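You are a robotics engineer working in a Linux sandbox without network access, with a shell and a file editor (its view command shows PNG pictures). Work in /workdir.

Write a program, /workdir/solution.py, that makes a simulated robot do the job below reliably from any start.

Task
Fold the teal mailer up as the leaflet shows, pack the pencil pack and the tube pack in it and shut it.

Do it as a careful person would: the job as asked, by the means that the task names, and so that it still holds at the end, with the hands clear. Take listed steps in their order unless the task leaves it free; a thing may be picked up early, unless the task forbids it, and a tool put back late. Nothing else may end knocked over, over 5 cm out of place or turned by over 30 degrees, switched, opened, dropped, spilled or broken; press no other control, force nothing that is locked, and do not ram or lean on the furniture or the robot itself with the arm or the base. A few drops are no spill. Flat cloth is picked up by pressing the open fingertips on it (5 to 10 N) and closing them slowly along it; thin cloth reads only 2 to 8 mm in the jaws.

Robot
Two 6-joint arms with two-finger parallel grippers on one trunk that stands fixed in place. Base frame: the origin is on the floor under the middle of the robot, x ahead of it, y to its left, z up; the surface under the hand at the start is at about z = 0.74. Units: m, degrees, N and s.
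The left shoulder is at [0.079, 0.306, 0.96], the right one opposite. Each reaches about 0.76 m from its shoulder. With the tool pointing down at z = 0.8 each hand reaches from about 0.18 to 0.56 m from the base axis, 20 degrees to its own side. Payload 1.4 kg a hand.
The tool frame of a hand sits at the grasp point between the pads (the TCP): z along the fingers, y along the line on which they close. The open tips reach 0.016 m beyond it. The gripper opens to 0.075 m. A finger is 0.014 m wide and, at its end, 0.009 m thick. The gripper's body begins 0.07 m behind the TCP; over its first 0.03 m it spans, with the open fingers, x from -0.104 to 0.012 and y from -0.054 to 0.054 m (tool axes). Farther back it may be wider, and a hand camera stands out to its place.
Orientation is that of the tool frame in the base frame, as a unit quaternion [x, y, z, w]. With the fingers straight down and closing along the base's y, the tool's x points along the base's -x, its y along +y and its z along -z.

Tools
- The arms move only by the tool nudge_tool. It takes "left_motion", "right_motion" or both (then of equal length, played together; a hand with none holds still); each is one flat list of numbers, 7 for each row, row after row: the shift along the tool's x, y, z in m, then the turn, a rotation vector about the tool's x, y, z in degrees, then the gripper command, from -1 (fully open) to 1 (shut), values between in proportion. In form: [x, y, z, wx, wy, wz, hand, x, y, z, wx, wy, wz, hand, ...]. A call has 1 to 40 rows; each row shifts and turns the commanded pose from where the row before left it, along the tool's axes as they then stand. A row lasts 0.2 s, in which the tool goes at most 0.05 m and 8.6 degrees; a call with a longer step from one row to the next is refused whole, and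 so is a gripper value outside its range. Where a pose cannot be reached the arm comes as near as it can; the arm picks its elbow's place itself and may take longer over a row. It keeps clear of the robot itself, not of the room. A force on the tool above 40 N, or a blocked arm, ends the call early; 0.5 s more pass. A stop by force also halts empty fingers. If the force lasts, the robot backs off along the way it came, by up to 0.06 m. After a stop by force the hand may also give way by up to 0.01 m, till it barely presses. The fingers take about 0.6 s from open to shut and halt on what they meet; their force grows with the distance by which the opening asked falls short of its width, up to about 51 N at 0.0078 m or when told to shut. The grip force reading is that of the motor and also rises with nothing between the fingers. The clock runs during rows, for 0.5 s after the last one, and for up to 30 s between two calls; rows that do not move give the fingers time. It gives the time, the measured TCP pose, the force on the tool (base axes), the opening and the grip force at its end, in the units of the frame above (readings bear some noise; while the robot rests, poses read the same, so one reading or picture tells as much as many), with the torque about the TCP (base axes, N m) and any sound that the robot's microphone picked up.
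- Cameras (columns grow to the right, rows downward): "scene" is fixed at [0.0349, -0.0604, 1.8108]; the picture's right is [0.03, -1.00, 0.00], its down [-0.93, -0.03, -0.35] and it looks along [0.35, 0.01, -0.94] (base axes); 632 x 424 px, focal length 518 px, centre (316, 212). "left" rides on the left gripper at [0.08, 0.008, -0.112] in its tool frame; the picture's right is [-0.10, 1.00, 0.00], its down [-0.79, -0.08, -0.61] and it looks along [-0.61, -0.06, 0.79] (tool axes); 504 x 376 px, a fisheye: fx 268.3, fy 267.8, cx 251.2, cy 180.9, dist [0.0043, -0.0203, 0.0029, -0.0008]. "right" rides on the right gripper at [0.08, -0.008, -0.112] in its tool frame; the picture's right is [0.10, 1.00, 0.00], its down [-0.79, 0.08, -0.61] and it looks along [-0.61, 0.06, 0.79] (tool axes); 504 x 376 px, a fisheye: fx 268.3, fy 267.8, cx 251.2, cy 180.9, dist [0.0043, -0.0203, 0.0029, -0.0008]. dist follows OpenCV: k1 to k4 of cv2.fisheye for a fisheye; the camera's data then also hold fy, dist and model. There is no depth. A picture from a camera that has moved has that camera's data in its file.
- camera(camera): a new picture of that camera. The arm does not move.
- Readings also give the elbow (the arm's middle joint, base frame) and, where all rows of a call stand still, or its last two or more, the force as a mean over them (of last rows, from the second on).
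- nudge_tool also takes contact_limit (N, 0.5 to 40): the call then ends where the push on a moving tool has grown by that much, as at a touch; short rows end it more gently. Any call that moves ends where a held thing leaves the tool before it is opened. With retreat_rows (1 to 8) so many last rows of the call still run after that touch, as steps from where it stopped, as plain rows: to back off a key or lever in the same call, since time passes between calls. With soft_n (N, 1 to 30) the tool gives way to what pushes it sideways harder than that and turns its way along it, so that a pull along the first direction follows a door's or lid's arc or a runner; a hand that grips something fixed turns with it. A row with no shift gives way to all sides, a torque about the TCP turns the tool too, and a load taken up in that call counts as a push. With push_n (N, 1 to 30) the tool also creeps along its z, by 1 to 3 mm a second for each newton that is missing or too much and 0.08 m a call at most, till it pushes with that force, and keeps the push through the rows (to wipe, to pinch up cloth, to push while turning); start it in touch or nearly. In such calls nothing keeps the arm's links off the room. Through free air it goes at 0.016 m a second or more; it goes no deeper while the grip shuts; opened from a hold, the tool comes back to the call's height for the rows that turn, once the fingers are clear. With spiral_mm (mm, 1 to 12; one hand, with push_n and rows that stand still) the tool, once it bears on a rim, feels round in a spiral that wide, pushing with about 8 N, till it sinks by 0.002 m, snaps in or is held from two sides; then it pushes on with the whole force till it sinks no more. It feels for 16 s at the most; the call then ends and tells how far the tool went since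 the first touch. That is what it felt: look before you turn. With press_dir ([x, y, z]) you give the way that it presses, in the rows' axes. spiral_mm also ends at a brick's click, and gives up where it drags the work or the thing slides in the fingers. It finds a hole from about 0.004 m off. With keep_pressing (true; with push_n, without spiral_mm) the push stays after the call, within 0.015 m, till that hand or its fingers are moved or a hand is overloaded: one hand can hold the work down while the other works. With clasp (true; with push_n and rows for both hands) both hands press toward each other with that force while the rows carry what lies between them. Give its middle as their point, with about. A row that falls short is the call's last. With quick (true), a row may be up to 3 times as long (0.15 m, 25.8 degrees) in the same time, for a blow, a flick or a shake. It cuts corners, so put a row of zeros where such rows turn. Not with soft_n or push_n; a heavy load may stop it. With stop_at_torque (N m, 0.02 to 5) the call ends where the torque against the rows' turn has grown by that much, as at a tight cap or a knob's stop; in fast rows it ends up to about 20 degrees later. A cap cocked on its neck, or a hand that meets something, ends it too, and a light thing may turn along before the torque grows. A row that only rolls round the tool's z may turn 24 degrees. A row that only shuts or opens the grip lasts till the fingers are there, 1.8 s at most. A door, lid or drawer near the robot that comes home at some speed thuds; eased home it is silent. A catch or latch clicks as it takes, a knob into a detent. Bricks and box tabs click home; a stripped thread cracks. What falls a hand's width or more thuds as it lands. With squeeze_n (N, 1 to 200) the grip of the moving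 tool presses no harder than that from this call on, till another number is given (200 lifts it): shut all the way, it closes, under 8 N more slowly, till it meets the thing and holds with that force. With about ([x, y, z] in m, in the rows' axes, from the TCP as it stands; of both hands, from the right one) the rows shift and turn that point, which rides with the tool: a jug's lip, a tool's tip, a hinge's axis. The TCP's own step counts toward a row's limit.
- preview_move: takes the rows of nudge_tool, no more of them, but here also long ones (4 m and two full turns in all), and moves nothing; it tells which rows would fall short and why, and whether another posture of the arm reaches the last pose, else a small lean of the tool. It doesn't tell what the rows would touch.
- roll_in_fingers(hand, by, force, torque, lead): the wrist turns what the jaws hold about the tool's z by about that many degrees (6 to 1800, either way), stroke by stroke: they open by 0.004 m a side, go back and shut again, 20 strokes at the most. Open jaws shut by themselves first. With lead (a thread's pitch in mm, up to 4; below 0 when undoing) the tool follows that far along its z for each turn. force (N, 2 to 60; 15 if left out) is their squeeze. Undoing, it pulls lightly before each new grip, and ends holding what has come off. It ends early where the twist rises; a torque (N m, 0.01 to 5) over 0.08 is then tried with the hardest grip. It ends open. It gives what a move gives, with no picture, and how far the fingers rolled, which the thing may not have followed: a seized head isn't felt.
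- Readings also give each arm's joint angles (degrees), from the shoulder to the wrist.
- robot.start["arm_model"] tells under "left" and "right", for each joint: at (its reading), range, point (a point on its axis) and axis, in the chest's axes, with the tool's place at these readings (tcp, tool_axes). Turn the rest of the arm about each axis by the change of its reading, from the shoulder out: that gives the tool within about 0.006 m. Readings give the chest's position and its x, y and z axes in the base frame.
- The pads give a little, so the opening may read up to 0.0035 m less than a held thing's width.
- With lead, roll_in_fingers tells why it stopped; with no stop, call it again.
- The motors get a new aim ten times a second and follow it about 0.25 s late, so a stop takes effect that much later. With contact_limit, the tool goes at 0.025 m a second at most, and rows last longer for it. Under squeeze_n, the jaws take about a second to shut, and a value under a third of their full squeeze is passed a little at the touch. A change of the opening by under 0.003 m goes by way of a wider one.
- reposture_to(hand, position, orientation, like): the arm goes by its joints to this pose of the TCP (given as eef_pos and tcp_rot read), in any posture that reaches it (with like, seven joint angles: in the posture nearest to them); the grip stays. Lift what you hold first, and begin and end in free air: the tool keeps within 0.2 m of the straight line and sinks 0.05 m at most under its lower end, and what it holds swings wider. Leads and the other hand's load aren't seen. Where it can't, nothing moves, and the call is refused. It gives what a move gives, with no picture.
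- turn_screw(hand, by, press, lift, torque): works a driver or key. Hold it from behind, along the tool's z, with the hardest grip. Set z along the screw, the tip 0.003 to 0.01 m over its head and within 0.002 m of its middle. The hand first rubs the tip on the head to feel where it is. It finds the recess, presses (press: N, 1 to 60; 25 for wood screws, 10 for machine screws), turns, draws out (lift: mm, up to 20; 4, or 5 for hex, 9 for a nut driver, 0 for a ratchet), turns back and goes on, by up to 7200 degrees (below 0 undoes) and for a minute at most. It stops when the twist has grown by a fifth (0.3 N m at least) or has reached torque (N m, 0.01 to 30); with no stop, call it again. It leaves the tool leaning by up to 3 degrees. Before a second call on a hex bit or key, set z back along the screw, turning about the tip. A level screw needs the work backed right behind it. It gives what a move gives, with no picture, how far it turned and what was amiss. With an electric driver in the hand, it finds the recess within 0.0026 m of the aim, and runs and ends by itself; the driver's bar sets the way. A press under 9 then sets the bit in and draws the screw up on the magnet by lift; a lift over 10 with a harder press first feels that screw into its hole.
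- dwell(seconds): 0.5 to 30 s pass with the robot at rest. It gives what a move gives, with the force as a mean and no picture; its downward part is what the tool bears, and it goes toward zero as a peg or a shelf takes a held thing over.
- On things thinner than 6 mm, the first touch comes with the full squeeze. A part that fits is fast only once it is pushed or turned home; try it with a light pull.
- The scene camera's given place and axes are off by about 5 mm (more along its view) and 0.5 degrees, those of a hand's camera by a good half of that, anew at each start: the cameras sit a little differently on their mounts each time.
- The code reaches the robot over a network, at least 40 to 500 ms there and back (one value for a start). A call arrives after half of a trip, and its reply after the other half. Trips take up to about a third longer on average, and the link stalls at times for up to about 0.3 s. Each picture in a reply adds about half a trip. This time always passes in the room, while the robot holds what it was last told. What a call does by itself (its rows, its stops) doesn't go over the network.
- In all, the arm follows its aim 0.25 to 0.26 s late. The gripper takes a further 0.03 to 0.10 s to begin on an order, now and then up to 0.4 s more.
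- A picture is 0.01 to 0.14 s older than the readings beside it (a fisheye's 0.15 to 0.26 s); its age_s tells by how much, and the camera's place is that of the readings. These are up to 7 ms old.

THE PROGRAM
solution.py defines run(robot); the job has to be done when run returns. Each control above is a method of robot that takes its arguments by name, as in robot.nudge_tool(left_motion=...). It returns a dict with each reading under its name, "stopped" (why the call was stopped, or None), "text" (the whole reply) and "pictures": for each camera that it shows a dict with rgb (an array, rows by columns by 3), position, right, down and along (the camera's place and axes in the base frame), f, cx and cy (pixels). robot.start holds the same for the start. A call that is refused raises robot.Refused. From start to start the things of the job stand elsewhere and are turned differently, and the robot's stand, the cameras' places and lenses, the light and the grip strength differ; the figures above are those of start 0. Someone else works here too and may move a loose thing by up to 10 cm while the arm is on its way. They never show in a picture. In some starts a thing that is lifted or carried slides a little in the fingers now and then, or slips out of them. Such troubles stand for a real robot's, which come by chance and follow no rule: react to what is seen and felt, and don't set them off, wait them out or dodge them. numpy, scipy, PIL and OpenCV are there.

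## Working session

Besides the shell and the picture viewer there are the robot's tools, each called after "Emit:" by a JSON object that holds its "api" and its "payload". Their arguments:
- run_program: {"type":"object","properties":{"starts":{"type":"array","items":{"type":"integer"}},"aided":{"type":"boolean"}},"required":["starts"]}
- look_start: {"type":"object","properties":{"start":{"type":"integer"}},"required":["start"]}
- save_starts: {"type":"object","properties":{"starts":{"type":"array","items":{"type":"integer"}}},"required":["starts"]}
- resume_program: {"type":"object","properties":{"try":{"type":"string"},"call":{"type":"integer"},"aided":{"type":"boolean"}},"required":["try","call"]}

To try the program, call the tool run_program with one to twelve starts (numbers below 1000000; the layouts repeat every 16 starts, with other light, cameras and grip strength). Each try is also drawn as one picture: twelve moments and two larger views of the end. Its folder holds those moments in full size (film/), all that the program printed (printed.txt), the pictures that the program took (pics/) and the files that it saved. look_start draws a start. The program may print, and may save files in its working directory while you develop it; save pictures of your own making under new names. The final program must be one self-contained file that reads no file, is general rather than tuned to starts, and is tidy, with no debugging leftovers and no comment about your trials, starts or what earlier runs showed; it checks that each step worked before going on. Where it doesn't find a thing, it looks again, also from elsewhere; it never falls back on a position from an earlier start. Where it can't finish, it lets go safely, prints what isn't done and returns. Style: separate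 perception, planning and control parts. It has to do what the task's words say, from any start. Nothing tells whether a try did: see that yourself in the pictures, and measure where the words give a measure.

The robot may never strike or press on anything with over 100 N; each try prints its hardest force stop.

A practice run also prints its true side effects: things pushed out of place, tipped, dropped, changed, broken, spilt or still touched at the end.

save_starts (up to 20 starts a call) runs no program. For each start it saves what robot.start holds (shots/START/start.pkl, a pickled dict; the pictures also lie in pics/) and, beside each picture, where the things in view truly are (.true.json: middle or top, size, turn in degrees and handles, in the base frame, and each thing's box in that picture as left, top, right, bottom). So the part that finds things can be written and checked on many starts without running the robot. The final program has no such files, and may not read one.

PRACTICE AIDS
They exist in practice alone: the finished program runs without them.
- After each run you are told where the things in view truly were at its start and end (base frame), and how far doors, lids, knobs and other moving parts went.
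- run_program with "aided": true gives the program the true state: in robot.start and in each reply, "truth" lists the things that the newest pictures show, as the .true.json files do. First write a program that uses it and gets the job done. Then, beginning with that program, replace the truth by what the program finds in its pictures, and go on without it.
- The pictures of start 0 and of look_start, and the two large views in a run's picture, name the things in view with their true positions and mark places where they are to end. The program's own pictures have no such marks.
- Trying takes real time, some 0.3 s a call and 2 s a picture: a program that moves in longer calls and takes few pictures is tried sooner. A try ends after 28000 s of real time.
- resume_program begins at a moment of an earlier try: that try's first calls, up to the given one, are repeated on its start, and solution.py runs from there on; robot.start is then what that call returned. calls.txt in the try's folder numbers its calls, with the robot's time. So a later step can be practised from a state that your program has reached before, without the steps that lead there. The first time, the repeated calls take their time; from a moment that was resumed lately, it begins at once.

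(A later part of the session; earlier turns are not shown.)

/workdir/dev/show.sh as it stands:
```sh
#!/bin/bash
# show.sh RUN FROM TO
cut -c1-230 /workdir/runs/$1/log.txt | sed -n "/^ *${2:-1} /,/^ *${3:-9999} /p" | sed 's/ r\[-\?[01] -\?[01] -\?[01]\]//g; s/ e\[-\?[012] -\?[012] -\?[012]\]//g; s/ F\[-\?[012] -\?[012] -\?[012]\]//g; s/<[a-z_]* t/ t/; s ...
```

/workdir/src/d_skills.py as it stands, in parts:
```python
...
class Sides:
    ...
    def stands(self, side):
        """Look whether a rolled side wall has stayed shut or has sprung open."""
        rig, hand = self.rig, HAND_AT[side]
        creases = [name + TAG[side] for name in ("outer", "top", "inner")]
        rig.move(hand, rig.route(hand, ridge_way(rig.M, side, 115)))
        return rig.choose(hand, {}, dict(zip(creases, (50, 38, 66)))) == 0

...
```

Emit:
{"api": "run_program", "payload": {"starts": [0,1,2,7,9,11,12,14], "aided": true}}

```text
start 0: the program ran to its end; ended at 252 s after 92 calls; force stops 2, the hardest at 40 N; side effects: none; picture: runs/077_start0/film.png
truly, at the start (base frame, m): teal mailer middle [0.343, -0.154, 0.741], turned -101.0 degrees; pencil pack middle [0.491, 0.234, 0.748], turned 89.0 degrees; teal mailer inside top [0.347, -0.155, 0.743], turned -101.0 degrees; tube pack middle [0.56, -0.453, 0.748], turned -72.0 degrees; teal mailer right inner wall middle [0.307, -0.332, 0.741], turned to -0.0 degrees (shut 90.0, open 0.0); teal mailer right wall top middle [0.313, -0.301, 0.741], turned to -0.0 degrees (shut 90.0, open 0.0); teal mailer right outer wall middle [0.32, -0.269, 0.741], turned to -0.0 degrees (shut 90.0, open 0.0); teal mailer right front ear middle [0.244, -0.244, 0.741], turned to -0.0 degrees (shut 90.0, open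 0.0); teal mailer right back ear middle [0.399, -0.275, 0.741], turned to 0.0 degrees (shut 90.0, open 0.0); teal mailer left inner wall middle [0.379, 0.024, 0.741], turned to -0.0 degrees (shut 90.0, open 0.0); teal mailer right lid wing middle [0.48, -0.282, 0.741], turned to 0.0 degrees (shut 90.0, open 0.0)
truly, at the end (base frame, m): teal mailer middle [0.395, 0.003, 0.742], turned -42.0 degrees; pencil pack middle [0.413, 0.465, 0.748], turned -180.0 degrees; teal mailer inside top [0.397, 0.006, 0.743], turned -42.0 degrees; tube pack middle [0.56, -0.453, 0.748], turned -72.0 degrees; teal mailer front wall middle [0.341, -0.056, 0.745], turned to 6.7 degrees (shut 90.0, open 0.0); teal mailer left front ear middle [0.262, 0.017, 0.745], turned to 0.0 degrees (shut 90.0, open 0.0); teal mailer left outer wall middle [0.308, 0.082, 0.742], turned to 0.2 degrees (shut 90.0, open 0.0); teal mailer left wall top middle [0.284, 0.104, 0.742], turned to 0.0 degrees (shut 90.0, open 0.0); teal mailer right front ear middle [0.421, -0.128, 0.745], turned to 0.1 degrees (shut 90.0, open 0.0); teal mailer back wall middle [0.449, 0.062, 0.742], turned to -0.0 degrees (shut 90.0, open 0.0); teal mailer left inner wall middle [0.261, 0.125, 0.742], turned to -0.0 degrees (shut 90.0, open 0.0); teal mailer right outer wall middle [0.481, -0.077, 0.742], turned to 0.1 degrees (shut 90.0, open 0.0); teal mailer left back ear middle [0.371, 0.131, 0.753], turned to 31.6 degrees (shut 90.0, open 0.0); teal mailer right wall top middle [0.505, -0.098, 0.742], turned to -0.0 degrees (shut 90.0, open 0.0); teal mailer right back ear middle [0.527, -0.011, 0.742], turned to 0.1 degrees (shut 90.0, open 0.0); teal mailer right inner wall middle [0.528, -0.12, 0.742], turned to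 0.0 degrees (shut 90.0, open 0.0)
truly, parts that move: teal mailer right inner wall turns from 90 (shut) to 0 (open) degrees: -0 at the start, -0 to -0 on the way, 0 at the end; teal mailer right wall top turns from 90 (shut) to 0 (open) degrees: -0 at the start, -0 to -0 on the way, -0 at the end; teal mailer right outer wall turns from 90 (shut) to 0 (open) degrees: -0 at the start, -0 to 0.1 on the way, 0.1 at the end; teal mailer right front ear turns from 90 (shut) to 0 (open) degrees: -0 at the start, -0 to 0.1 on the way, 0.1 at the end; teal mailer right back ear turns from 90 (shut) to 0 (open) degrees: 0 at the start, 0 to 0.1 on the way, 0.1 at the end; teal mailer left inner wall turns from 90 (shut) to 0 (open) degrees: -0 at the start, -0 to -0 on the way, -0 at the end; teal mailer right lid wing turns from 90 (shut) to 0 (open) degrees: 0 at the start, 0 to 0.1 on the way, 0.1 at the end; teal mailer front wall turns from 90 (shut) to 0 (open) degrees: 0 at the start, 0 to 7.3 on the way, 6.7 at the end
call 21 check_grip:1<take [343 -154 -101]  pen[452 169 748 82 0] tub[560 -453 748 -72 0]
Setback while trying to stand the front wall: the pencil pack is not in the jaws
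call 78 tip_up:16<pinch [391 0 -42] be-=32 front=7 pen[413 465 748 -180 0] tub[560 -453 748 -72 0]
Setback while trying to stand the front wall: stopped in row 1 (left hand): the force on the tool passed its limit at 40 N (the readings are from after the stop); the commanded pose is now the measured one
call 92 tip_up:16<pinch [395 3 -42] be-=32 front=7 pen[413 465 748 -180 0] tub[560 -453 748 -72 0]
SETBACK stopped in row 2 (left hand): the force on the tool passed its limit at 40 N (the readings are from after the stop); the commanded pose is now the measured one
END 0@0 1@16 n 92 t252 wall370 [395 3 -42] be-=32 front=7 pen[413 465 748 -180 0] tub[560 -453 748 -72 0]

start 1: the program ran to its end; ended at 632 s after 243 calls; force stops 0; side effects: mailer right front ear is still touched; mailer right inner is still touched; picture: runs/077_start1/film.png
truly, at the start (base frame, m): teal mailer middle [0.432, 0.087, 0.741], turned -90.0 degrees; pencil pack middle [0.622, 0.324, 0.748], turned 5.0 degrees; teal mailer inside top [0.436, 0.087, 0.743], turned -90.0 degrees; tube pack middle [0.609, -0.161, 0.748], turned 160.0 degrees; teal mailer left front ear middle [0.352, 0.194, 0.741], turned to -0.0 degrees (shut 90.0, open 0.0); teal mailer left inner wall middle [0.431, 0.268, 0.741], turned to -0.0 degrees (shut 90.0, open 0.0); teal mailer left wall top middle [0.431, 0.237, 0.741], turned to -0.0 degrees (shut 90.0, open 0.0); teal mailer left outer wall middle [0.431, 0.204, 0.741], turned to -0.0 degrees (shut 90.0, open 0.0); teal mailer front wall middle [0.352, 0.087, 0.741], turned to 0.0 degrees (shut 90.0, open 0.0); teal mailer left back ear middle [0.51, 0.195, 0.741], turned to 0.0 degrees (shut 90.0, open 0.0); teal mailer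 back wall middle [0.512, 0.087, 0.741], turned to -0.0 degrees (shut 90.0, open 0.0); teal mailer left lid wing middle [0.591, 0.186, 0.741], turned to 0.0 degrees (shut 90.0, open 0.0); teal mailer right front ear middle [0.353, -0.021, 0.741], turned to -0.0 degrees (shut 90.0, open 0.0); teal mailer right outer wall middle [0.432, -0.031, 0.741], turned to -0.0 degrees (shut 90.0, open 0.0); teal mailer lid middle [0.591, 0.088, 0.741], turned to -0.0 degrees (shut 90.0, open 0.0); teal mailer right back ear middle [0.511, -0.02, 0.741], turned to 0.0 degrees (shut 90.0, open 0.0)
truly, at the end (base frame, m): teal mailer middle [0.378, 0.025, 0.745], turned -92.0 degrees; pencil pack middle [0.622, 0.324, 0.748], turned 5.0 degrees; teal mailer inside top [0.382, 0.024, 0.747], turned -92.0 degrees; tube pack middle [0.423, -0.452, 0.748], turned -178.0 degrees; teal mailer right inner wall middle [0.373, -0.096, 0.766], turned to -1.1 degrees (shut 90.0, open 0.0); teal mailer right front ear middle [0.341, -0.065, 0.775], turned to 72.9 degrees (shut 90.0, open 0.0); teal mailer right outer wall middle [0.373, -0.093, 0.743], turned to -3.6 degrees (shut 90.0, open 0.0); teal mailer right back ear middle [0.406, -0.067, 0.774], turned to 77.0 degrees (shut 90.0, open 0.0); teal mailer right wall top middle [0.372, -0.119, 0.744], turned to 140.3 degrees (shut 90.0, open 0.0); teal mailer right lid wing middle [0.468, -0.077, 0.835], turned to 0.6 degrees (shut 90.0, open 0.0); teal mailer front wall middle [0.324, 0.027, 0.774], turned to 84.6 degrees (shut 90.0, open 0.0); teal mailer back wall middle [0.432, 0.022, 0.774], turned to 85.3 degrees (shut 90.0, open 0.0); teal mailer lid middle [0.473, 0.021, 0.835], turned to -45.4 degrees (shut 90.0, open 0.0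); teal mailer left inner wall middle [0.381, 0.106, 0.775], turned to 86.3 degrees (shut 90.0, open 0.0); teal mailer left wall top middle [0.382, 0.11, 0.803], turned to 93.0 degrees (shut 90.0, open 0.0); teal mailer left front ear middle [0.35, 0.111, 0.775], turned to 89.4 degrees (shut 90.0, open 0.0)
truly, parts that move: teal mailer left front ear turns from 90 (shut) to 0 (open) degrees: -0 at the start, -6.5 to 169.9 on the way, 89.4 at the end; teal mailer left inner wall turns from 90 (shut) to 0 (open) degrees: -0 at the start, -0 to 110.7 on the way, 86.3 at the end; teal mailer left wall top turns from 90 (shut) to 0 (open) degrees: -0 at the start, -0 to 99 on the way, 93 at the end; teal mailer left outer wall turns from 90 (shut) to 0 (open) degrees: -0 at the start, -0 to 90.4 on the way, 89.5 at the end; teal mailer front wall turns from 90 (shut) to 0 (open) degrees: 0 at the start, 0 to 141 on the way, 84.6 at the end; teal mailer left back ear turns from 90 (shut) to 0 (open) degrees: 0 at the start, -78.8 to 166.9 on the way, 89.4 at the end; teal mailer back wall turns from 90 (shut) to 0 (open) degrees: -0 at the start, -0.1 to 163.2 on the way, 85.3 at the end; teal mailer left lid wing turns from 90 (shut) to 0 (open) degrees: 0 at the start, -0.7 to 0.3 on the way, -0.7 at the end
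call 59 bend:2<hop [515 -88 -148] front=20 fe+=30 pen[622 324 748 5 0] tub[423 -452 748 -178 0]
Setback while trying to stand the front wall: stopped in row 4 (left hand): the held thing left the tool; the commanded pose is now the measured one
call 109 check_clamp:1<clamp [392 -22 -179] front=67 lid=3 tuck=39 pen[622 324 748 5 0] tub[423 -452 748 -178 0]
Setback while trying to stand the back wall: the tuck flap is not in the jaws
call 243 roll_wall:20<side_wall [378 25 -92] back=85 be+=77 be-=89* front=85 fe+=73 fe-=89 in-=86 lid=-45 out+=-4 out-=90* top+=140 top-=93 tuck=10* pen[622 324 748 5 0] tub[423 -452 748 -178 0]
SETBACK the side wall is not doubled up in the jaws
END 0@0 1@4 2@88 3@140 4@208 n 243 t632 wall963 [378 25 -92] back=85 be+=77 be-=89* front=85 fe+=73 fe-=89 in-=86 lid=-45 out+=-4 out-=90* top+=140 top-=93 tuck=10* pen[622 324 748 5 0] tub[423 -452 748 -178 0]

start 2: the program ran to its end; ended at 340 s after 121 calls; force stops 1, the hardest at 41 N; side effects: none; picture: runs/077_start2/film.png
truly, at the start (base frame, m): teal mailer middle [0.414, -0.002, 0.741], turned 67.0 degrees; pencil pack middle [0.414, 0.299, 0.748], turned 69.0 degrees; teal mailer inside top [0.411, -0.001, 0.743], turned 67.0 degrees; tube pack middle [0.459, -0.219, 0.748], turned 69.0 degrees; teal mailer right lid wing middle [0.304, 0.149, 0.741], turned to 0.0 degrees (shut 90.0, open 0.0); teal mailer right back ear middle [0.383, 0.127, 0.741], turned to 0.0 degrees (shut 90.0, open 0.0); teal mailer right wall top middle [0.472, 0.136, 0.741], turned to -0.0 degrees (shut 90.0, open 0.0); teal mailer right inner wall middle [0.484, 0.165, 0.741], turned to -0.0 degrees (shut 90.0, open 0.0); teal mailer right outer wall middle [0.459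, 0.106, 0.741], turned to -0.0 degrees (shut 90.0, open 0.0); teal mailer lid middle [0.267, 0.059, 0.741], turned to -0.0 degrees (shut 90.0, open 0.0); teal mailer back wall middle [0.34, 0.028, 0.741], turned to -0.0 degrees (shut 90.0, open 0.0); teal mailer tuck flap middle [0.198, 0.087, 0.741], turned to -0.0 degrees (shut 90.0, open 0.0); teal mailer right front ear middle [0.529, 0.066, 0.741], turned to -0.0 degrees (shut 90.0, open 0.0); teal mailer left lid wing middle [0.229, -0.032, 0.741], turned to 0.0 degrees (shut 90.0, open 0.0); teal mailer front wall middle [0.489, -0.033, 0.741], turned to 0.0 degrees (shut 90.0, open 0.0); teal mailer left back ear middle [0.3, -0.071, 0.741], turned to 0.0 degrees (shut 90.0, open 0.0)
truly, at the end (base frame, m): teal mailer middle [0.381, 0.022, 0.741], turned 1.0 degrees; pencil pack middle [0.408, 0.465, 0.748], turned 0.0 degrees; teal mailer inside top [0.381, 0.026, 0.743], turned 1.0 degrees; tube pack middle [0.412, -0.359, 0.748], turned 0.0 degrees; teal mailer tuck flap middle [0.378, 0.214, 0.857], turned to 17.1 degrees (shut 90.0, open 0.0); teal mailer left lid wing middle [0.281, 0.156, 0.809], turned to 0.6 degrees (shut 90.0, open 0.0); teal mailer lid middle [0.379, 0.157, 0.809], turned to -9.0 degrees (shut 90.0, open 0.0); teal mailer right lid wing middle [0.477, 0.159, 0.809], turned to 0.3 degrees (shut 90.0, open 0.0); teal mailer left back ear middle [0.272, 0.092, 0.76], turned to 0.4 degrees (shut 90.0, open 0.0); teal mailer back wall middle [0.38, 0.094, 0.761], turned to 43.0 degrees (shut 90.0, open 0.0); teal mailer left front ear middle [0.274, -0.047, 0.764], turned to -5.3 degrees (shut 90.0, open 0.0); teal mailer front wall middle [0.382, -0.044, 0.766], turned to 60.2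 degrees (shut 90.0, open 0.0); teal mailer right back ear middle [0.484, 0.087, 0.768], turned to 29.8 degrees (shut 90.0, open 0.0); teal mailer left outer wall middle [0.263, 0.02, 0.742], turned to 0.3 degrees (shut 90.0, open 0.0); teal mailer left wall top middle [0.231, 0.02, 0.742], turned to -0.0 degrees (shut 90.0, open 0.0); teal mailer left inner wall middle [0.199, 0.019, 0.742], turned to -0.0 degrees (shut 90.0, open 0.0)
truly, parts that move: teal mailer right lid wing turns from 90 (shut) to 0 (open) degrees: 0 at the start, 0 to 0.3 on the way, 0.3 at the end; teal mailer right back ear turns from 90 (shut) to 0 (open) degrees: 0 at the start, 0 to 59.9 on the way, 29.8 at the end; teal mailer right wall top turns from 90 (shut) to 0 (open) degrees: -0 at the start, -0 to -0 on the way, -0 at the end; teal mailer right inner wall turns from 90 (shut) to 0 (open) degrees: -0 at the start, -0 to -0 on the way, -0 at the end; teal mailer right outer wall turns from 90 (shut) to 0 (open) degrees: -0 at the start, -0.4 to 1 on the way, 0.1 at the end; teal mailer lid turns from 90 (shut) to 0 (open) degrees: -0 at the start, -17.9 to 8.8 on the way, -9 at the end; teal mailer back wall turns from 90 (shut) to 0 (open) degrees: -0 at the start, -0.2 to 96.2 on the way, 43 at the end; teal mailer tuck flap turns from 90 (shut) to 0 (open) degrees: -0 at the start, -1.5 to 61.3 on the way, 17.1 at the end
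call 112 crease_back:25<back_wall [381 27 1] back=86 be+=31* front=62 fe+=-5 fe-=-5 lid=-7 pen[408 465 748 0 0] tub[412 -359 748 0 0]
Setback while trying to stand the back wall: stopped in row 4 (left hand): the force on the tool passed its limit at 41 N (the readings are from after the stop); the commanded pose is now the measured one
flaps.crease_back(self.stations.side)
    ~~~~~~~~~~~~~~~~~~~~~~^^^^^^^^^^^^^^^^^^^^
  File "/workdir/dev/harness.py", line 76, in hooked
    def hooked(*a,**k): return fn(orig,*a,**k)
                               ~~^^^^^^^^^^^^^
  File "/workdir/dev/harness.py", line 149, in wrapper
    save(cfg['job'],spy,'s%03d_%s.pkl'%(spy.n,name),a); return orig(obj,*a,**k)
                                                               ~~~~^^^^^^^^^^^^
  File "/workdir/dev/program.py", line 1825, in crease_back
    margin, handle = Porter(rig.belief, rig.room).pinch("tuck", rig.M)
                     ~~~~~~~~~~~~~~~~~~~~~~~~~~~~~~~~~~^^^^^^^^^^^^^^^
  File "/workdir/dev/program.py", line 1360, in pinch
    return max(((margin(handle), handle) for handle in self.handles[name]), key=lambda option: option[0])
                                                       ~~~~~~~~~~~~^^^^^^
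KeyError: 'tuck'

END 0@0 1@4 2@75 n 121 t331 wall531 [381 22 1] back=43 be+=30 front=60 fe+=-5* fe-=-5 lid=-9 tuck=17 pen[408 465 748 0 0] tub[412 -359 748 0 0]

start 7: the program ran to its end; ended at 360 s after 146 calls; force stops 1, the hardest at 40 N; side effects: mailer front is still touched; mailer lid is still touched; mailer flap is still touched; picture: runs/077_start7/film.png
truly, at the start (base frame, m): teal mailer middle [0.317, 0.066, 0.741], turned -131.0 degrees; pencil pack middle [0.396, 0.304, 0.748], turned 31.0 degrees; teal mailer inside top [0.32, 0.063, 0.743], turned -131.0 degrees; tube pack middle [0.466, -0.244, 0.748], turned 23.0 degrees; teal mailer left front ear middle [0.329, 0.198, 0.741], turned to -0.0 degrees (shut 90.0, open 0.0); teal mailer right back ear middle [0.306, -0.067, 0.741], turned to 0.0 degrees (shut 90.0, open 0.0); teal mailer right lid wing middle [0.373, -0.113, 0.741], turned to 0.0 degrees (shut 90.0, open 0.0); teal mailer left outer wall middle [0.395, 0.154, 0.741], turned to -0.0 degrees (shut 90.0, open 0.0); teal mailer left wall top middle [0.416, 0.178, 0.741], turned to -0.0 degrees (shut 90.0, open 0.0); teal mailer left inner wall middle [0.437, 0.202, 0.741], turned to -0.0 degrees (shut 90.0, open 0.0); teal mailer right outer wall middle [0.24, -0.023, 0.741], turned to -0.0 degrees (shut 90.0, open 0.0); teal mailer back wall middle [0.378, 0.012, 0.741], turned to -0.0 degrees (shut 90.0, open 0.0); teal mailer right wall top middle [0.219, -0.047, 0.741], turned to -0.0 degrees (shut 90.0, open 0.0); teal mailer front wall middle [0.257, 0.118, 0.741], turned to 0.0 degrees (shut 90.0, open 0.0); teal mailer lid middle [0.437, -0.04, 0.741], turned to -0.0 degrees (shut 90.0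, open 0.0); teal mailer right inner wall middle [0.198, -0.071, 0.741], turned to -0.0 degrees (shut 90.0, open 0.0)
truly, at the end (base frame, m): teal mailer middle [0.361, -0.023, 0.742], turned 180.0 degrees; pencil pack middle [0.406, 0.367, 0.748], turned 0.0 degrees; teal mailer inside top [0.361, -0.027, 0.744], turned 180.0 degrees; tube pack middle [0.493, -0.411, 0.748], turned 44.0 degrees; teal mailer tuck flap middle [0.361, -0.103, 0.923], turned to 0.1 degrees (shut 90.0, open 0.0); teal mailer front wall middle [0.362, 0.042, 0.767], turned to 62.9 degrees (shut 90.0, open 0.0); teal mailer lid middle [0.361, -0.089, 0.849], turned to -5.3 degrees (shut 90.0, open 0.0); teal mailer right front ear middle [0.254, 0.043, 0.767], turned to -2.3 degrees (shut 90.0, open 0.0); teal mailer back wall middle [0.361, -0.077, 0.771], turned to 84.5 degrees (shut 90.0, open 0.0); teal mailer right outer wall middle [0.244, -0.022, 0.743], turned to -0.1 degrees (shut 90.0, open 0.0); teal mailer right lid wing middle [0.263, -0.088, 0.85], turned to 0.4 degrees (shut 90.0, open 0.0); teal mailer right back ear middle [0.256, -0.065, 0.771], turned to 28.9 degrees (shut 90.0, open 0.0); teal mailer left lid wing middle [0.459, -0.09, 0.849], turned to 0.4 degrees (shut 90.0, open 0.0); teal mailer right wall top middle [0.211, -0.022, 0.743], turned to 1.2 degrees (shut 90.0, open 0.0); teal mailer left front ear middle [0.469, 0.041, 0.765], turned to -2.3 degrees (shut 90.0, open 0.0); teal mailer left outer wall middle [0.479, -0.024, 0.742], turned to 0.9 degrees (shut 90.0, open 0.0)
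truly, parts that move: teal mailer left front ear turns from 90 (shut) to 0 (open) degrees: -0 at the start, -10.7 to 0.4 on the way, -2.3 at the end; teal mailer right back ear turns from 90 (shut) to 0 (open) degrees: 0 at the start, 0 to 59.7 on the way, 28.9 at the end; teal mailer right lid wing turns from 90 (shut) to 0 (open) degrees: 0 at the start, 0 to 0.4 on the way, 0.4 at the end; teal mailer left outer wall turns from 90 (shut) to 0 (open) degrees: -0 at the start, -0 to 1.1 on the way, 0.9 at the end; teal mailer left wall top turns from 90 (shut) to 0 (open) degrees: -0 at the start, -0.2 to 0.1 on the way, 0.1 at the end; teal mailer left inner wall turns from 90 (shut) to 0 (open) degrees: -0 at the start, -0.1 to -0 on the way, 0 at the end; teal mailer right outer wall turns from 90 (shut) to 0 (open) degrees: -0 at the start, -0.1 to 1.1 on the way, -0.1 at the end; teal mailer back wall turns from 90 (shut) to 0 (open) degrees: -0 at the start, -0.2 to 84.6 on the way, 84.5 at the end
call 64 bend:2<hop [398 -26 -146] be+=30 front=19 pen[406 367 748 0 0] tub[493 -411 748 44 0]
Setback while trying to stand the front wall: stopped in row 4 (left hand): the held thing left the tool; the commanded pose is now the measured one
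call 77 bend:2<hop [412 -54 -146] be+=30 front=19 pen[406 367 748 0 0] tub[493 -411 748 44 0]
Setback while trying to stand the front wall: stopped in row 4 (left hand): the held thing left the tool; the commanded pose is now the measured one
call 146 crease_back:24<back_wall [361 -23 180] back=85 be+=29 front=63 fe+=-2 fe-=-2 lid=-5 pen[406 367 748 0 0] tub[493 -411 748 44 0]
SETBACK stopped in row 15 (right hand): the force on the tool passed its limit at 40 N (the readings are from after the stop); the commanded pose is now the measured one
END 0@0 1@4 2@106 n 146 t360 wall569 [361 -23 180] back=85 be+=29 front=63 fe+=-2 fe-=-2 lid=-5 pen[406 367 748 0 0] tub[493 -411 748 44 0]

start 9: the program ran to its end; ended at 247 s after 92 calls; force stops 0; side effects: none; picture: runs/077_start9/film.png
truly, at the start (base frame, m): teal mailer middle [0.497, 0.101, 0.741], turned -133.0 degrees; pencil pack middle [0.546, 0.373, 0.748], turned 124.0 degrees; teal mailer inside top [0.5, 0.098, 0.743], turned -133.0 degrees; tube pack middle [0.508, -0.16, 0.748], turned -11.0 degrees
truly, at the end (base frame, m): teal mailer middle [0.51, -0.044, 0.742], turned -143.0 degrees; pencil pack middle [0.546, 0.373, 0.748], turned 124.0 degrees; teal mailer inside top [0.512, -0.047, 0.743], turned -143.0 degrees; tube pack middle [0.416, -0.459, 0.748], turned 0.0 degrees; teal mailer right front ear middle [0.381, -0.047, 0.759], turned to 29.3 degrees (shut 90.0, open 0.0); teal mailer front wall middle [0.462, 0.019, 0.749], turned to 14.6 degrees (shut 90.0, open 0.0); teal mailer right outer wall middle [0.416, -0.115, 0.742], turned to 0.0 degrees (shut 90.0, open 0.0); teal mailer right wall top middle [0.39, -0.135, 0.742], turned to -0.0 degrees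 (shut 90.0, open 0.0); teal mailer right inner wall middle [0.365, -0.154, 0.742], turned to -0.0 degrees (shut 90.0, open 0.0); teal mailer left front ear middle [0.548, 0.083, 0.748], turned to 0.0 degrees (shut 90.0, open 0.0); teal mailer right back ear middle [0.472, -0.172, 0.742], turned to 0.3 degrees (shut 90.0, open 0.0); teal mailer back wall middle [0.559, -0.108, 0.742], turned to -0.2 degrees (shut 90.0, open 0.0); teal mailer left outer wall middle [0.603, 0.027, 0.742], turned to -0.0 degrees (shut 90.0, open 0.0); teal mailer left wall top middle [0.629, 0.047, 0.742], turned to -0.0 degrees (shut 90.0, open 0.0); teal mailer left back ear middle [0.643, -0.042, 0.742], turned to 0.1 degrees (shut 90.0, open 0.0); teal mailer right lid wing middle [0.528, -0.231, 0.742], turned to 0.3 degrees (shut 90.0, open 0.0)
truly, parts that move: teal mailer front wall turns from 90 (shut) to 0 (open) degrees: 0 at the start, -0.4 to 19.5 on the way, 14.6 at the end; teal mailer right front ear turns from 90 (shut) to 0 (open) degrees: -0 at the start, -0 to 59.3 on the way, 29.3 at the end; teal mailer left front ear turns from 90 (shut) to 0 (open) degrees: -0 at the start, -0 to -0 on the way, 0 at the end; teal mailer right inner wall turns from 90 (shut) to 0 (open) degrees: -0 at the start, -0 to -0 on the way, -0 at the end; teal mailer right outer wall turns from 90 (shut) to 0 (open) degrees: -0 at the start, -0 to 0.7 on the way, 0 at the end; teal mailer right wall top turns from 90 (shut) to 0 (open) degrees: -0 at the start, -0 to -0 on the way, -0 at the end; teal mailer left outer wall turns from 90 (shut) to 0 (open) degrees: -0 at the start, -0 to 0.3 on the way, -0 at the end; teal mailer right back ear turns from 90 (shut) to 0 (open) degrees: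 0 at the start, 0 to 0.3 on the way, 0.3 at the end
call 66 check_clamp:1<clamp [486 -8 -149] front=15 fe+=29 pen[546 373 748 124 0] tub[416 -459 748 0 0]
Setback while trying to stand the front wall: the front flap is not in the jaws
call 79 check_clamp:1<clamp [496 -25 -146] front=15 fe+=29 pen[546 373 748 124 0] tub[416 -459 748 0 0]
Setback while trying to stand the front wall: the front flap is not in the jaws
call 92 check_clamp:1<clamp [510 -44 -143] front=15 fe+=29 pen[546 373 748 124 0] tub[416 -459 748 0 0]
SETBACK the front flap is not in the jaws
END 0@0 1@14 n 92 t247 wall367 [510 -44 -143] front=15 fe+=29 pen[546 373 748 124 0] tub[416 -459 748 0 0]

start 11: the program ran to its end; ended at 542 s after 211 calls; force stops 1, the hardest at 40 N; side effects: none; picture: runs/077_start11/film.png
truly, at the start (base frame, m): teal mailer middle [0.42, -0.096, 0.741], turned -115.0 degrees; pencil pack middle [0.562, 0.269, 0.748], turned -137.0 degrees; teal mailer inside top [0.424, -0.098, 0.743], turned -115.0 degrees; tube pack middle [0.618, -0.369, 0.748], turned 166.0 degrees; teal mailer right inner wall middle [0.343, -0.26, 0.741], turned to -0.0 degrees (shut 90.0, open 0.0); teal mailer right wall top middle [0.356, -0.232, 0.741], turned to -0.0 degrees (shut 90.0, open 0.0); teal mailer right outer wall middle [0.37, -0.202, 0.741], turned to -0.0 degrees (shut 90.0, open 0.0); teal mailer right back ear middle [0.446, -0.227, 0.741], turned to 0.0 degrees (shut 90.0, open 0.0); teal mailer right front ear middle [0.303, -0.159, 0.741], turned to -0.0 degrees (shut 90.0, open 0.0); teal mailer right lid wing middle [0.523, -0.253, 0.741], turned to 0.0 degrees (shut 90.0, open 0.0)
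truly, at the end (base frame, m): teal mailer middle [0.379, 0.01, 0.741], turned -88.0 degrees; pencil pack middle [0.562, 0.269, 0.748], turned -137.0 degrees; teal mailer inside top [0.383, 0.01, 0.743], turned -88.0 degrees; tube pack middle [0.618, -0.369, 0.748], turned 166.0 degrees; teal mailer right wall top middle [0.383, -0.075, 0.8], turned to 87.8 degrees (shut 90.0, open 0.0); teal mailer right inner wall middle [0.382, -0.071, 0.772], turned to 91.5 degrees (shut 90.0, open 0.0); teal mailer right lid wing middle [0.473, -0.085, 0.833], turned to -0.7 degrees (shut 90.0, open 0.0); teal mailer right outer wall middle [0.383, -0.078, 0.771], turned to 89.5 degrees (shut 90.0, open 0.0); teal mailer right front ear middle [0.351, -0.076, 0.771], turned to 89.4 degrees (shut 90.0, open 0.0); teal mailer right back ear middle [0.412, -0.074, 0.769], turned to 89.4 degrees (shut 90.0, open 0.0); teal mailer lid middle [0.469, 0.013, 0.833], turned to -47.7 degrees (shut 90.0, open 0.0); teal mailer back wall middle [0.431, 0.012, 0.771], turned to 89.2 degrees (shut 90.0, open 0.0); teal mailer front wall middle [0.325, 0.008, 0.77], turned to 84.7 degrees (shut 90.0, open 0.0); teal mailer tuck flap middle [0.522, 0.015, 0.886], turned to 11.1 degrees (shut 90.0, open 0.0); teal mailer left wall top middle [0.376, 0.095, 0.8], turned to 90.3 degrees (shut 90.0, open 0.0); teal mailer left inner wall middle [0.376, 0.091, 0.771], turned to 89.0 degrees (shut 90.0, open 0.0)
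truly, parts that move: teal mailer right inner wall turns from 90 (shut) to 0 (open) degrees: -0 at the start, -0 to 113.4 on the way, 91.5 at the end; teal mailer right wall top turns from 90 (shut) to 0 (open) degrees: -0 at the start, -0 to 95.1 on the way, 87.8 at the end; teal mailer right outer wall turns from 90 (shut) to 0 (open) degrees: -0 at the start, -2 to 90.5 on the way, 89.5 at the end; teal mailer right back ear turns from 90 (shut) to 0 (open) degrees: 0 at the start, -78.8 to 168.4 on the way, 89.4 at the end; teal mailer right front ear turns from 90 (shut) to 0 (open) degrees: -0 at the start, -11.6 to 171.1 on the way, 89.4 at the end; teal mailer right lid wing turns from 90 (shut) to 0 (open) degrees: 0 at the start, -0.7 to 0.8 on the way, -0.7 at the end; teal mailer front wall turns from 90 (shut) to 0 (open) degrees: 0 at the start, 0 to 143.4 on the way, 84.7 at the end; teal mailer back wall turns from 90 (shut) to 0 (open) degrees: -0 at the start, -0.1 to 163.5 on the way, 89.2 at the end
call 21 tip_up:16<pinch [420 -97 -115] front=3 pen[562 269 748 -137 0] tub[618 -369 748 166 0]
Setback while trying to stand the front wall: stopped in row 2 (right hand): the force on the tool passed its limit at 40 N (the readings are from after the stop); the commanded pose is now the measured one
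call 43 check_clamp:1<clamp [442 -106 -115]tilt4 back=3 front=33 pen[562 269 748 -137 0] tub[618 -369 748 166 0]
Setback while trying to stand the front wall: the front flap is not in the jaws
call 211 side_wall:16 [379 10 -88] back=89 be+=89 be-=89* front=85 fe+=89 fe-=89* in+=92 in-=89 lid=-48 out+=90 out-=90* top+=88 top-=90 tuck=11 pen[562 269 748 -137 0] tub[618 -369 748 166 0]
SETBACK the side wall has sprung open
END 0@0 1@4 2@71 3@111 4@171 n 211 t542 wall837 [379 10 -88] back=89 be+=89 be-=89* front=85 fe+=89 fe-=89* in+=92 in-=89 lid=-48 out+=90 out-=90* top+=88 top-=90 tuck=11 pen[562 269 748 -137 0] tub[618 -369 748 166 0]

start 12: the program ran to its end; ended at 841 s after 311 calls; force stops 0; side effects: mailer lid is still touched; mailer left dust is still touched; picture: runs/077_start12/film.png
truly, at the start (base frame, m): teal mailer middle [0.364, -0.069, 0.741], turned -70.0 degrees; pencil pack middle [0.457, 0.299, 0.748], turned 68.0 degrees; teal mailer inside top [0.367, -0.068, 0.743], turned -70.0 degrees; tube pack middle [0.619, -0.341, 0.748], turned -15.0 degrees; teal mailer left inner wall middle [0.302, 0.101, 0.741], turned to -0.0 degrees (shut 90.0, open 0.0); teal mailer left wall top middle [0.313, 0.072, 0.741], turned to -0.0 degrees (shut 90.0, open 0.0); teal mailer left outer wall middle [0.324, 0.041, 0.741], turned to -0.0 degrees (shut 90.0, open 0.0); teal mailer left back ear middle [0.401, 0.059, 0.741], turned to 0.0 degrees (shut 90.0, open 0.0); teal mailer left front ear middle [0.253, 0.005, 0.741], turned to -0.0 degrees (shut 90.0, open 0.0); teal mailer left lid wing middle [0.48, 0.078, 0.741], turned to 0.0 degrees (shut 90.0, open 0.0); teal mailer back wall middle [0.44, -0.042, 0.741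], turned to -0.0 degrees (shut 90.0, open 0.0); teal mailer front wall middle [0.288, -0.097, 0.741], turned to 0.0 degrees (shut 90.0, open 0.0); teal mailer lid middle [0.514, -0.015, 0.741], turned to -0.0 degrees (shut 90.0, open 0.0); teal mailer tuck flap middle [0.584, 0.011, 0.741], turned to -0.0 degrees (shut 90.0, open 0.0); teal mailer right back ear middle [0.475, -0.143, 0.741], turned to 0.0 degrees (shut 90.0, open 0.0); teal mailer right outer wall middle [0.404, -0.18, 0.741], turned to -0.0 degrees (shut 90.0, open 0.0)
truly, at the end (base frame, m): teal mailer middle [0.401, 0.033, 0.741], turned -97.0 degrees; pencil pack middle [0.399, 0.029, 0.751], turned -97.0 degrees; teal mailer inside top [0.405, 0.033, 0.743], turned -97.0 degrees; tube pack middle [0.396, 0.019, 0.768], turned 83.0 degrees; teal mailer left lid wing middle [0.455, 0.083, 0.85], turned to 172.0 degrees (shut 90.0, open 0.0); teal mailer tuck flap middle [0.447, 0.028, 0.924], turned to 10.4 degrees (shut 90.0, open 0.0); teal mailer left wall top middle [0.411, 0.118, 0.8], turned to 83.2 degrees (shut 90.0, open 0.0); teal mailer lid middle [0.451, 0.027, 0.849], turned to -1.7 degrees (shut 90.0, open 0.0); teal mailer left inner wall middle [0.411, 0.114, 0.772], turned to 96.1 degrees (shut 90.0, open 0.0); teal mailer left outer wall middle [0.411, 0.121, 0.771], turned to 89.6 degrees (shut 90.0, open 0.0); teal mailer back wall middle [0.452, 0.027, 0.771], turned to 91.3 degrees (shut 90.0, open 0.0); teal mailer right lid wing middle [0.422, -0.044, 0.85], turned to 96.5 degrees (shut 90.0, open 0.0); teal mailer front wall middle [0.35, 0.039, 0.77], turned to 89.8 degrees (shut 90.0, open 0.0); teal mailer right wall top middle [0.391, -0.052, 0.799], turned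 to 90.9 degrees (shut 90.0, open 0.0); teal mailer right back ear middle [0.42, -0.055, 0.769], turned to 89.5 degrees (shut 90.0, open 0.0); teal mailer right inner wall middle [0.392, -0.048, 0.771], turned to 88.4 degrees (shut 90.0, open 0.0)
truly, parts that move: teal mailer left inner wall turns from 90 (shut) to 0 (open) degrees: -0 at the start, -0 to 107 on the way, 96.1 at the end; teal mailer left wall top turns from 90 (shut) to 0 (open) degrees: -0 at the start, -0 to 96.2 on the way, 83.2 at the end; teal mailer left outer wall turns from 90 (shut) to 0 (open) degrees: -0 at the start, -0 to 90.5 on the way, 89.6 at the end; teal mailer left back ear turns from 90 (shut) to 0 (open) degrees: 0 at the start, -78.8 to 168.3 on the way, 89.5 at the end; teal mailer left front ear turns from 90 (shut) to 0 (open) degrees: -0 at the start, -8.2 to 169.9 on the way, 89.4 at the end; teal mailer left lid wing turns from 90 (shut) to 0 (open) degrees: 0 at the start, 0 to 172 on the way, 172 at the end; teal mailer back wall turns from 90 (shut) to 0 (open) degrees: -0 at the start, -0.1 to 163.5 on the way, 91.3 at the end; teal mailer front wall turns from 90 (shut) to 0 (open) degrees: 0 at the start, -0.1 to 141.9 on the way, 89.8 at the end
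call 222 side_wall:16 [374 -1 -91] back=89 be+=89* be-=89 front=85 fe+=89* fe-=89 in+=88 in-=96 lid=-42 out+=90* out-=90 top+=91 top-=83 tuck=11 pen[407 466 748 0 0] tub[619 -341 748 -15 0]
Setback while trying to fold the second side wall: the side wall has sprung open
call 273 approach:8<turn_wing [394 30 -100] back=91 be+=90* be-=90 front=90 fe+=89* fe-=89* in+=88 in-=96* lid=-2 out+=90 out-=90 top+=91 top-=83 tuck=2 pen[3 -0 11 -2 0]in tub[13 -2 28 -1 0]in
Setback while trying to shut the lid: the left hand's camera does not find the mailer
call 311 approach:8<lower [401 33 -97] back=91 be+=90* be-=90 front=90 fe+=89* fe-=89 in+=88* in-=96 lid=-2 out+=90* out-=90 top+=91 top-=83 tuck=10 wing+=96 wing-=172 pen[4 -1 11 -0 0]in tub[15 -3 28 -0 0]in
SETBACK the right hand's camera does not find the mailer
END 0@0 1@4 2@76 3@122 4@182 5@236 6@247 7@258 n 311 t841 wall1241 [401 33 -97] back=91 be+=90* be-=90 front=90 fe+=89* fe-=89 in+=88* in-=96 lid=-2 out+=90* out-=90 top+=91 top-=83 tuck=10 wing+=96 wing-=172 pen[4 -1 11 -0 0]in tub[15 -3 28 -0 0]in

start 14: the program ran to its end; ended at 248 s after 87 calls; force stops 2, the hardest at 40 N; side effects: none; picture: runs/077_start14/film.png
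truly, at the start (base frame, m): teal mailer middle [0.467, -0.059, 0.741], turned 139.0 degrees; pencil pack middle [0.339, 0.201, 0.748], turned -173.0 degrees; teal mailer inside top [0.464, -0.063, 0.743], turned 139.0 degrees; tube pack middle [0.526, -0.356, 0.748], turned 163.0 degrees; teal mailer right inner wall middle [0.329, 0.058, 0.741], turned to -0.0 degrees (shut 90.0, open 0.0); teal mailer right wall top middle [0.353, 0.038, 0.741], turned to -0.0 degrees (shut 90.0, open 0.0); teal mailer right outer wall middle [0.377, 0.017, 0.741], turned to -0.0 degrees (shut 90.0, open 0.0); teal mailer right back ear middle [0.334, -0.05, 0.741], turned to 0.0 degrees (shut 90.0, open 0.0); teal mailer right lid wing middle [0.288, -0.117, 0.741], turned to 0.0 degrees (shut 90.0, open 0.0); teal mailer right front ear middle [0.436, 0.07, 0.741], turned to -0.0 degrees (shut 90.0, open 0.0); teal mailer back wall middle [0.414, -0.121, 0.741], turned to -0.0 degrees (shut 90.0, open 0.0); teal mailer lid middle [0.363, -0.181, 0.741], turned to -0.0 degrees (shut 90.0, open 0.0); teal mailer front wall middle [0.519, 0.001, 0.741], turned to 0.0 degrees (shut 90.0, open 0.0); teal mailer tuck flap middle [0.314, -0.238, 0.741], turned to -0.0 degrees (shut 90.0, open 0.0); teal mailer left back ear middle [0.497, -0.189, 0.741], turned to 0.0 degrees (shut 90.0, open 0.0); teal mailer left lid wing middle [0.437, -0.245, 0.741], turned to 0.0 degrees (shut 90.0, open 0.0)
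truly, at the end (base frame, m): teal mailer middle [0.449, -0.142, 0.742], turned 157.0 degrees; pencil pack middle [0.413, 0.359, 0.748], turned -180.0 degrees; teal mailer inside top [0.448, -0.146, 0.743], turned 157.0 degrees; tube pack middle [0.551, -0.447, 0.748], turned -179.0 degrees; teal mailer right front ear middle [0.381, -0.028, 0.744], turned to 0.1 degrees (shut 90.0, open 0.0); teal mailer front wall middle [0.48, -0.068, 0.744], turned to 5.1 degrees (shut 90.0, open 0.0); teal mailer right outer wall middle [0.341, -0.097, 0.742], turned to 0.5 degrees (shut 90.0, open 0.0); teal mailer right wall top middle [0.311, -0.085, 0.742], turned to -0.1 degrees (shut 90.0, open 0.0); teal mailer right inner wall middle [0.282, -0.073, 0.742], turned to -0.1 degrees (shut 90.0, open 0.0); teal mailer left front ear middle [0.579, -0.111, 0.744], turned to 0.1 degrees (shut 90.0, open 0.0); teal mailer right back ear middle [0.323, -0.175, 0.753], turned to 30.9 degrees (shut 90.0, open 0.0); teal mailer back wall middle [0.418, -0.217, 0.742], turned to -0.0 degrees (shut 90.0, open 0.0); teal mailer left outer wall middle [0.558, -0.188, 0.742], turned to 0.1 degrees (shut 90.0, open 0.0); teal mailer left wall top middle [0.588, -0.2, 0.742], turned to -0.0 degrees (shut 90.0, open 0.0); teal mailer tuck flap middle [0.359, -0.359, 0.742], turned to -0.0 degrees (shut 90.0, open 0.0); teal mailer left back ear middle [0.518, -0.257, 0.742], turned to 0.1 degrees (shut 90.0, open 0.0)
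truly, parts that move: teal mailer right inner wall turns from 90 (shut) to 0 (open) degrees: -0 at the start, -0.1 to -0 on the way, -0.1 at the end; teal mailer right wall top turns from 90 (shut) to 0 (open) degrees: -0 at the start, -0.1 to -0 on the way, -0.1 at the end; teal mailer right outer wall turns from 90 (shut) to 0 (open) degrees: -0 at the start, -0 to 1 on the way, 0.5 at the end; teal mailer right back ear turns from 90 (shut) to 0 (open) degrees: 0 at the start, 0 to 60.8 on the way, 30.9 at the end; teal mailer right lid wing turns from 90 (shut) to 0 (open) degrees: 0 at the start, 0 to 0.3 on the way, 0.3 at the end; teal mailer right front ear turns from 90 (shut) to 0 (open) degrees: -0 at the start, -0 to 0.1 on the way, 0.1 at the end; teal mailer back wall turns from 90 (shut) to 0 (open) degrees: -0 at the start, -0.1 to 0.1 on the way, -0 at the end; teal mailer lid turns from 90 (shut) to 0 (open) degrees: -0 at the start, -0 to 0.6 on the way, 0.2 at the end
call 33 clamp:11<hop [468 -61 140] be+=20 pen[413 359 748 -180 0] tub[526 -356 748 163 0]
Setback while trying to stand the front wall: stopped in row 2 (left hand): the force on the tool passed its limit at 40 N (the readings are from after the stop); the commanded pose is now the measured one
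call 56 clamp:11<hop [472 -67 140] be+=20 pen[413 359 748 -180 0] tub[551 -447 748 -179 0]
Setback while trying to stand the front wall: stopped in row 2 (left hand): the force on the tool passed its limit at 40 N (the readings are from after the stop); the commanded pose is now the measured one
call 87 clamp:8<hop [449 -142 157] be+=31 front=5 pen[413 359 748 -180 0] tub[551 -447 748 -179 0]
SETBACK the front flap lies too low to be clamped
END 0@0 1@8 n 87 t248 wall426 [449 -142 157] be+=31 front=5 pen[413 359 748 -180 0] tub[551 -447 748 -179 0]
```

```bash
cd /workdir
dev/show.sh 077_start7 139 146 | cut -c1-170;  dev/show.sh 077_start2 110 112 | cut -c1-170; echo; for k in 0 11 14 9; do grep -h "tip_up:1[0-9]\|tip_up:2[0-9]\|HOP" runs/077_start$k/log.txt | sed 's/<pinch t[0-9/]*//; s/ r\[[^]]*\]//; s/{.*//; s/pen\[[^|]*//' | cut -c1-140 | tail -11; echo; done
```

```text
   139 LOOK right approach:8<clamp good n95 s0.77 a0.97 dM[-1 5 -1]   1.9s
140 clamp:10 t344/538 [361 -24 -180]  |L[23 -36 -2] e[2 -15 -5] r[-3 -0 0] F[2 -2 25] w0.0 |R[0 251 5] w36.0 
141 clamp:11 t347/546 [361 -24 -180] lid=2 tuck=59 |L[22 -36 -2] e[2 -14 -5] r[-3 -0 0] F[3 -2 26] w0.0 |R[-0 222 33] e[-0 -2 3] w1.9 
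142 crease_back:17 t351/553 [361 -25 -180]tilt2 back=35 tuck=10 |L[22 -35 -2] e[2 -14 -5] r[-3 -0 0] F[4 -3 25] w0.0 |R[-1 195 129] e[-1 5 -2] w1.9 
143 crease_back:19 t353/555 [362 -25 -180] back=31 front=62 tuck=24 |L[22 -36 -2] e[2 -14 -5] r[-3 -0 0] F[2 -2 24] w0.0 |R[1 192 131] w39.9 
144 crease_back:20 t354/557 [362 -25 -180] back=33 tuck=26 |L[22 -36 -2] e[2 -14 -5] r[-3 -0 0] F[2 -2 23] w0.0 |R[-1 151 88] e[-1 2 -4] w39.9 
145 crease_back:21 t356/560 [362 -25 -180] back=37 lid=7 tuck=1 |L[22 -36 -2] e[2 -14 -5] r[-3 -0 0] F[3 -3 24] w0.0 |R[-0 150 89] e[-0 1 -3] F[-1 3 2] w2.3 
146 crease_back:24 t360/569 [361 -23 180] back=85 lid=-5 |L[21 -32 3] e[1 -11 0] w0.0 |R[2 64 136] e[2 43 41] r[7 0 -0] w2.3 {'stopped': 'stopped in row 15 (right hand): 
110 crease_back:21 t308/482 [381 28 1] back=36 front=62 lid=9 tuck=0 |L[-0 150 90] F[-1 3 3] w2.1 |R[-24 -33 -1] e[-4 -12 -4] r[-3 0 -0] F[-3 -3 24] w0.0 
111 crease_back:24 t312/491 [381 28 1] back=96 lid=-18 tuck=-2 |L[-3 51 132] e[-3 30 37] r[4 0 0] F[-4 15 36] w2.2 |R[-24 -34 -1] e[-4 -13 -4] r[-3 0 -0] F[-2 -4 24] w0.0
112 crease_back:25 t314/494 [381 27 1] back=86 lid=-7 |L[-2 61 139] e[-2 40 44] r[6 -0 0] w2.1 |R[-24 -32 2] e[-3 105 -110] r[-2 1 -0] F[0 -1 3] w0.0 {'stopped': 'stopped

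   HOP pinch ('front', 'left', 1, 30, 0) hold ('front', 'right', 1, -30, 0) False 88 to [360 100 -5] goal [360 100 -5] margin 24 0.4s
68 tip_up:16 [390 -3 -42]  |L[-31 -37 0] e[-1 -4 -1] F[0 2 26] w67.1 
69 tip_up:17 [390 -3 -42] front=7 |L[-31 -36 -0] e[-1 0 -1] F[-0 -1 25] w66.9 
70 tip_up:20 [390 -3 -42]  |L[-30 -29 -6] e[-0 4 -7] F[-1 -1 17] w51.6 
71 tip_up:23 [390 -3 -42]  |L[-30 -43 10] e[-0 -11 10] F[-2 -1 4] w74.8 
72 tip_up:24 [392 0 -42]  |L[-30 -32 66] e[-0 0 -3] F[-1 1 -0] w74.9 
78 tip_up:16 [391 0 -42]  |L[-36 -33 6] e[-6 -1 5] F[1 -0 0] w71.4 
SETBACK tip_up:16<pinch stopped in row 1 (left hand): the force on the tool passed its limit at 40 N (the readings are from after the stop);
   HOP pinch ('front', 'left', 1, 30, 0) hold ('front', 'right', 1, -30, 0) False 88 to [360 100 -5] goal [360 100 -5] margin 25 0.4s
92 tip_up:16 [395 3 -42]  |L[-34 -33 5] e[-4 -1 4] F[0 1 0] w71.3 
SETBACK tip_up:16<pinch stopped in row 2 (left hand): the force on the tool passed its limit at 40 N (the readings are from after the stop);

36 tip_up:17 [422 -98 -115] front=10 |R[-60 -35 -1] e[0 1 -2] F[-0 -2 26] w67.3 
37 tip_up:20 [422 -98 -115] front=52 |R[-59 -36 -4] e[1 -4 -6] F[-0 -3 18] w55.0 
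38 tip_up:23 [422 -98 -115] front=22 |R[-59 -49 7] e[1 -12 5] F[-1 -0 13] w74.1 
39 tip_up:24 [423 -100 -115]  |R[-60 -37 69] e[0 -0 -2] F[2 -1 -0] w75.1 
   HOP pinch None hold ('front', 'right', -1, 30, 0) False 88 to [376 -100 -175] goal [376 -100 -175] margin 29 0.3s
77 tip_up:16 [388 -36 -180]  |R[37 189 -2] e[2 5 -3] F[-0 -2 27] w68.8 
78 tip_up:17 [388 -36 -180] tuck=12 |R[37 187 -3] e[2 0 -4] F[1 0 25] w68.2 
79 tip_up:20 [388 -35 -180] tuck=29 |R[42 192 -2] e[7 8 -2] F[-0 -0 0] w45.6 
80 tip_up:23 [389 -32 -180]  |R[37 201 13] e[2 4 2] F[-1 1 1] w74.4 
81 tip_up:24 [390 -29 -180]  |R[32 191 71] e[-3 -6 -9] F[-0 -0 -0] w74.7 
   HOP pinch None hold ('front', 'right', -1, -30, -20) True 88 to [375 0 -90] goal [375 0 -90] margin 36 0.0s

26 tip_up:20 [468 -60 140] be+=56 |R[56 76 -6] e[3 3 -7] F[4 -0 11] w48.0 
27 tip_up:23 [468 -60 140] be+=27 |R[73 76 9] e[14 3 7] F[3 1 11] w74.4 
28 tip_up:24 [469 -61 140]  |R[60 74 70] e[1 1 -1] F[-0 -4 -0] w75.0 
   HOP pinch None hold ('back ear+', 'left', 1, 8, -20) False 62 to [430 -150 169] goal [360 -100 -175] margin 26 6.1s
   HOP pinch None hold ('back ear+', 'right', -1, 8, 0) False 62 to [430 -150 156] goal [360 -100 -175] margin 25 4.1s
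   HOP pinch ('front', 'right', -1, -60, 0) hold ('front', 'left', -1, -60, 0) False 88 to [360 -100 -175] goal [360 -100 -175] margin 22 0.
78 tip_up:16 [450 -141 157]  |R[61 -37 0] e[1 -3 -1] F[0 2 24] w64.0 
79 tip_up:17 [450 -141 157] front=8 |R[60 -37 0] e[0 2 -1] F[-1 -1 23] w63.6 
80 tip_up:20 [450 -140 157] front=5 |R[63 -31 -3] e[3 5 -4] F[0 -2 14] w50.8 
81 tip_up:23 [450 -140 157]  |R[60 -46 14] e[-0 -12 12] F[-0 -1 3] w74.7 
82 tip_up:24 [449 -142 157]  |R[61 -34 71] e[1 -0 0] F[1 3 0] w75.0 

32 tip_up:20 [496 100 -133] fe+=25 |L[65 -76 -2] e[11 -3 -3] F[-0 1 -0] w40.1 
33 tip_up:23 [500 102 -133]  |L[73 -71 14] e[5 2 5] F[-0 2 3] w74.7 
34 tip_up:24 [501 103 -134]  |L[65 -72 70] e[-4 1 -8] F[-0 0 -1] w75.2 
   HOP pinch ('front', 'right', -1, -60, 0) hold ('front', 'left', -1, -60, 0) False 88 to [384 -100 -175] goal [384 -100 -175] margin 16 0.
55 tip_up:16 [475 13 -149]  |R[62 -37 -2] e[2 -4 -3] F[-1 2 26] w68.8 
56 tip_up:17 [475 13 -149] front=8 |R[60 -34 -1] e[0 2 -2] F[-2 -1 22] w68.6 
57 tip_up:20 [476 11 -149] front=20 |R[59 -34 -7] e[-1 -2 -8] F[-0 -3 13] w53.3 
58 tip_up:23 [476 11 -149]  |R[58 -49 9] e[-2 -11 9] F[-1 -1 4] w74.7 
59 tip_up:24 [476 9 -149]  |R[61 -39 69] e[1 -1 -0] F[-2 -1 -0] w75.1 
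   HOP pinch ('front', 'right', -1, -60, 0) hold ('front', 'left', -1, -60, 0) False 88 to [384 -100 -175] goal [384 -100 -175] margin 15 0.
   HOP pinch ('front', 'right', -1, -60, 0) hold ('front', 'left', -1, -60, 0) False 88 to [384 -100 -175] goal [384 -100 -175] margin 19 0.
```

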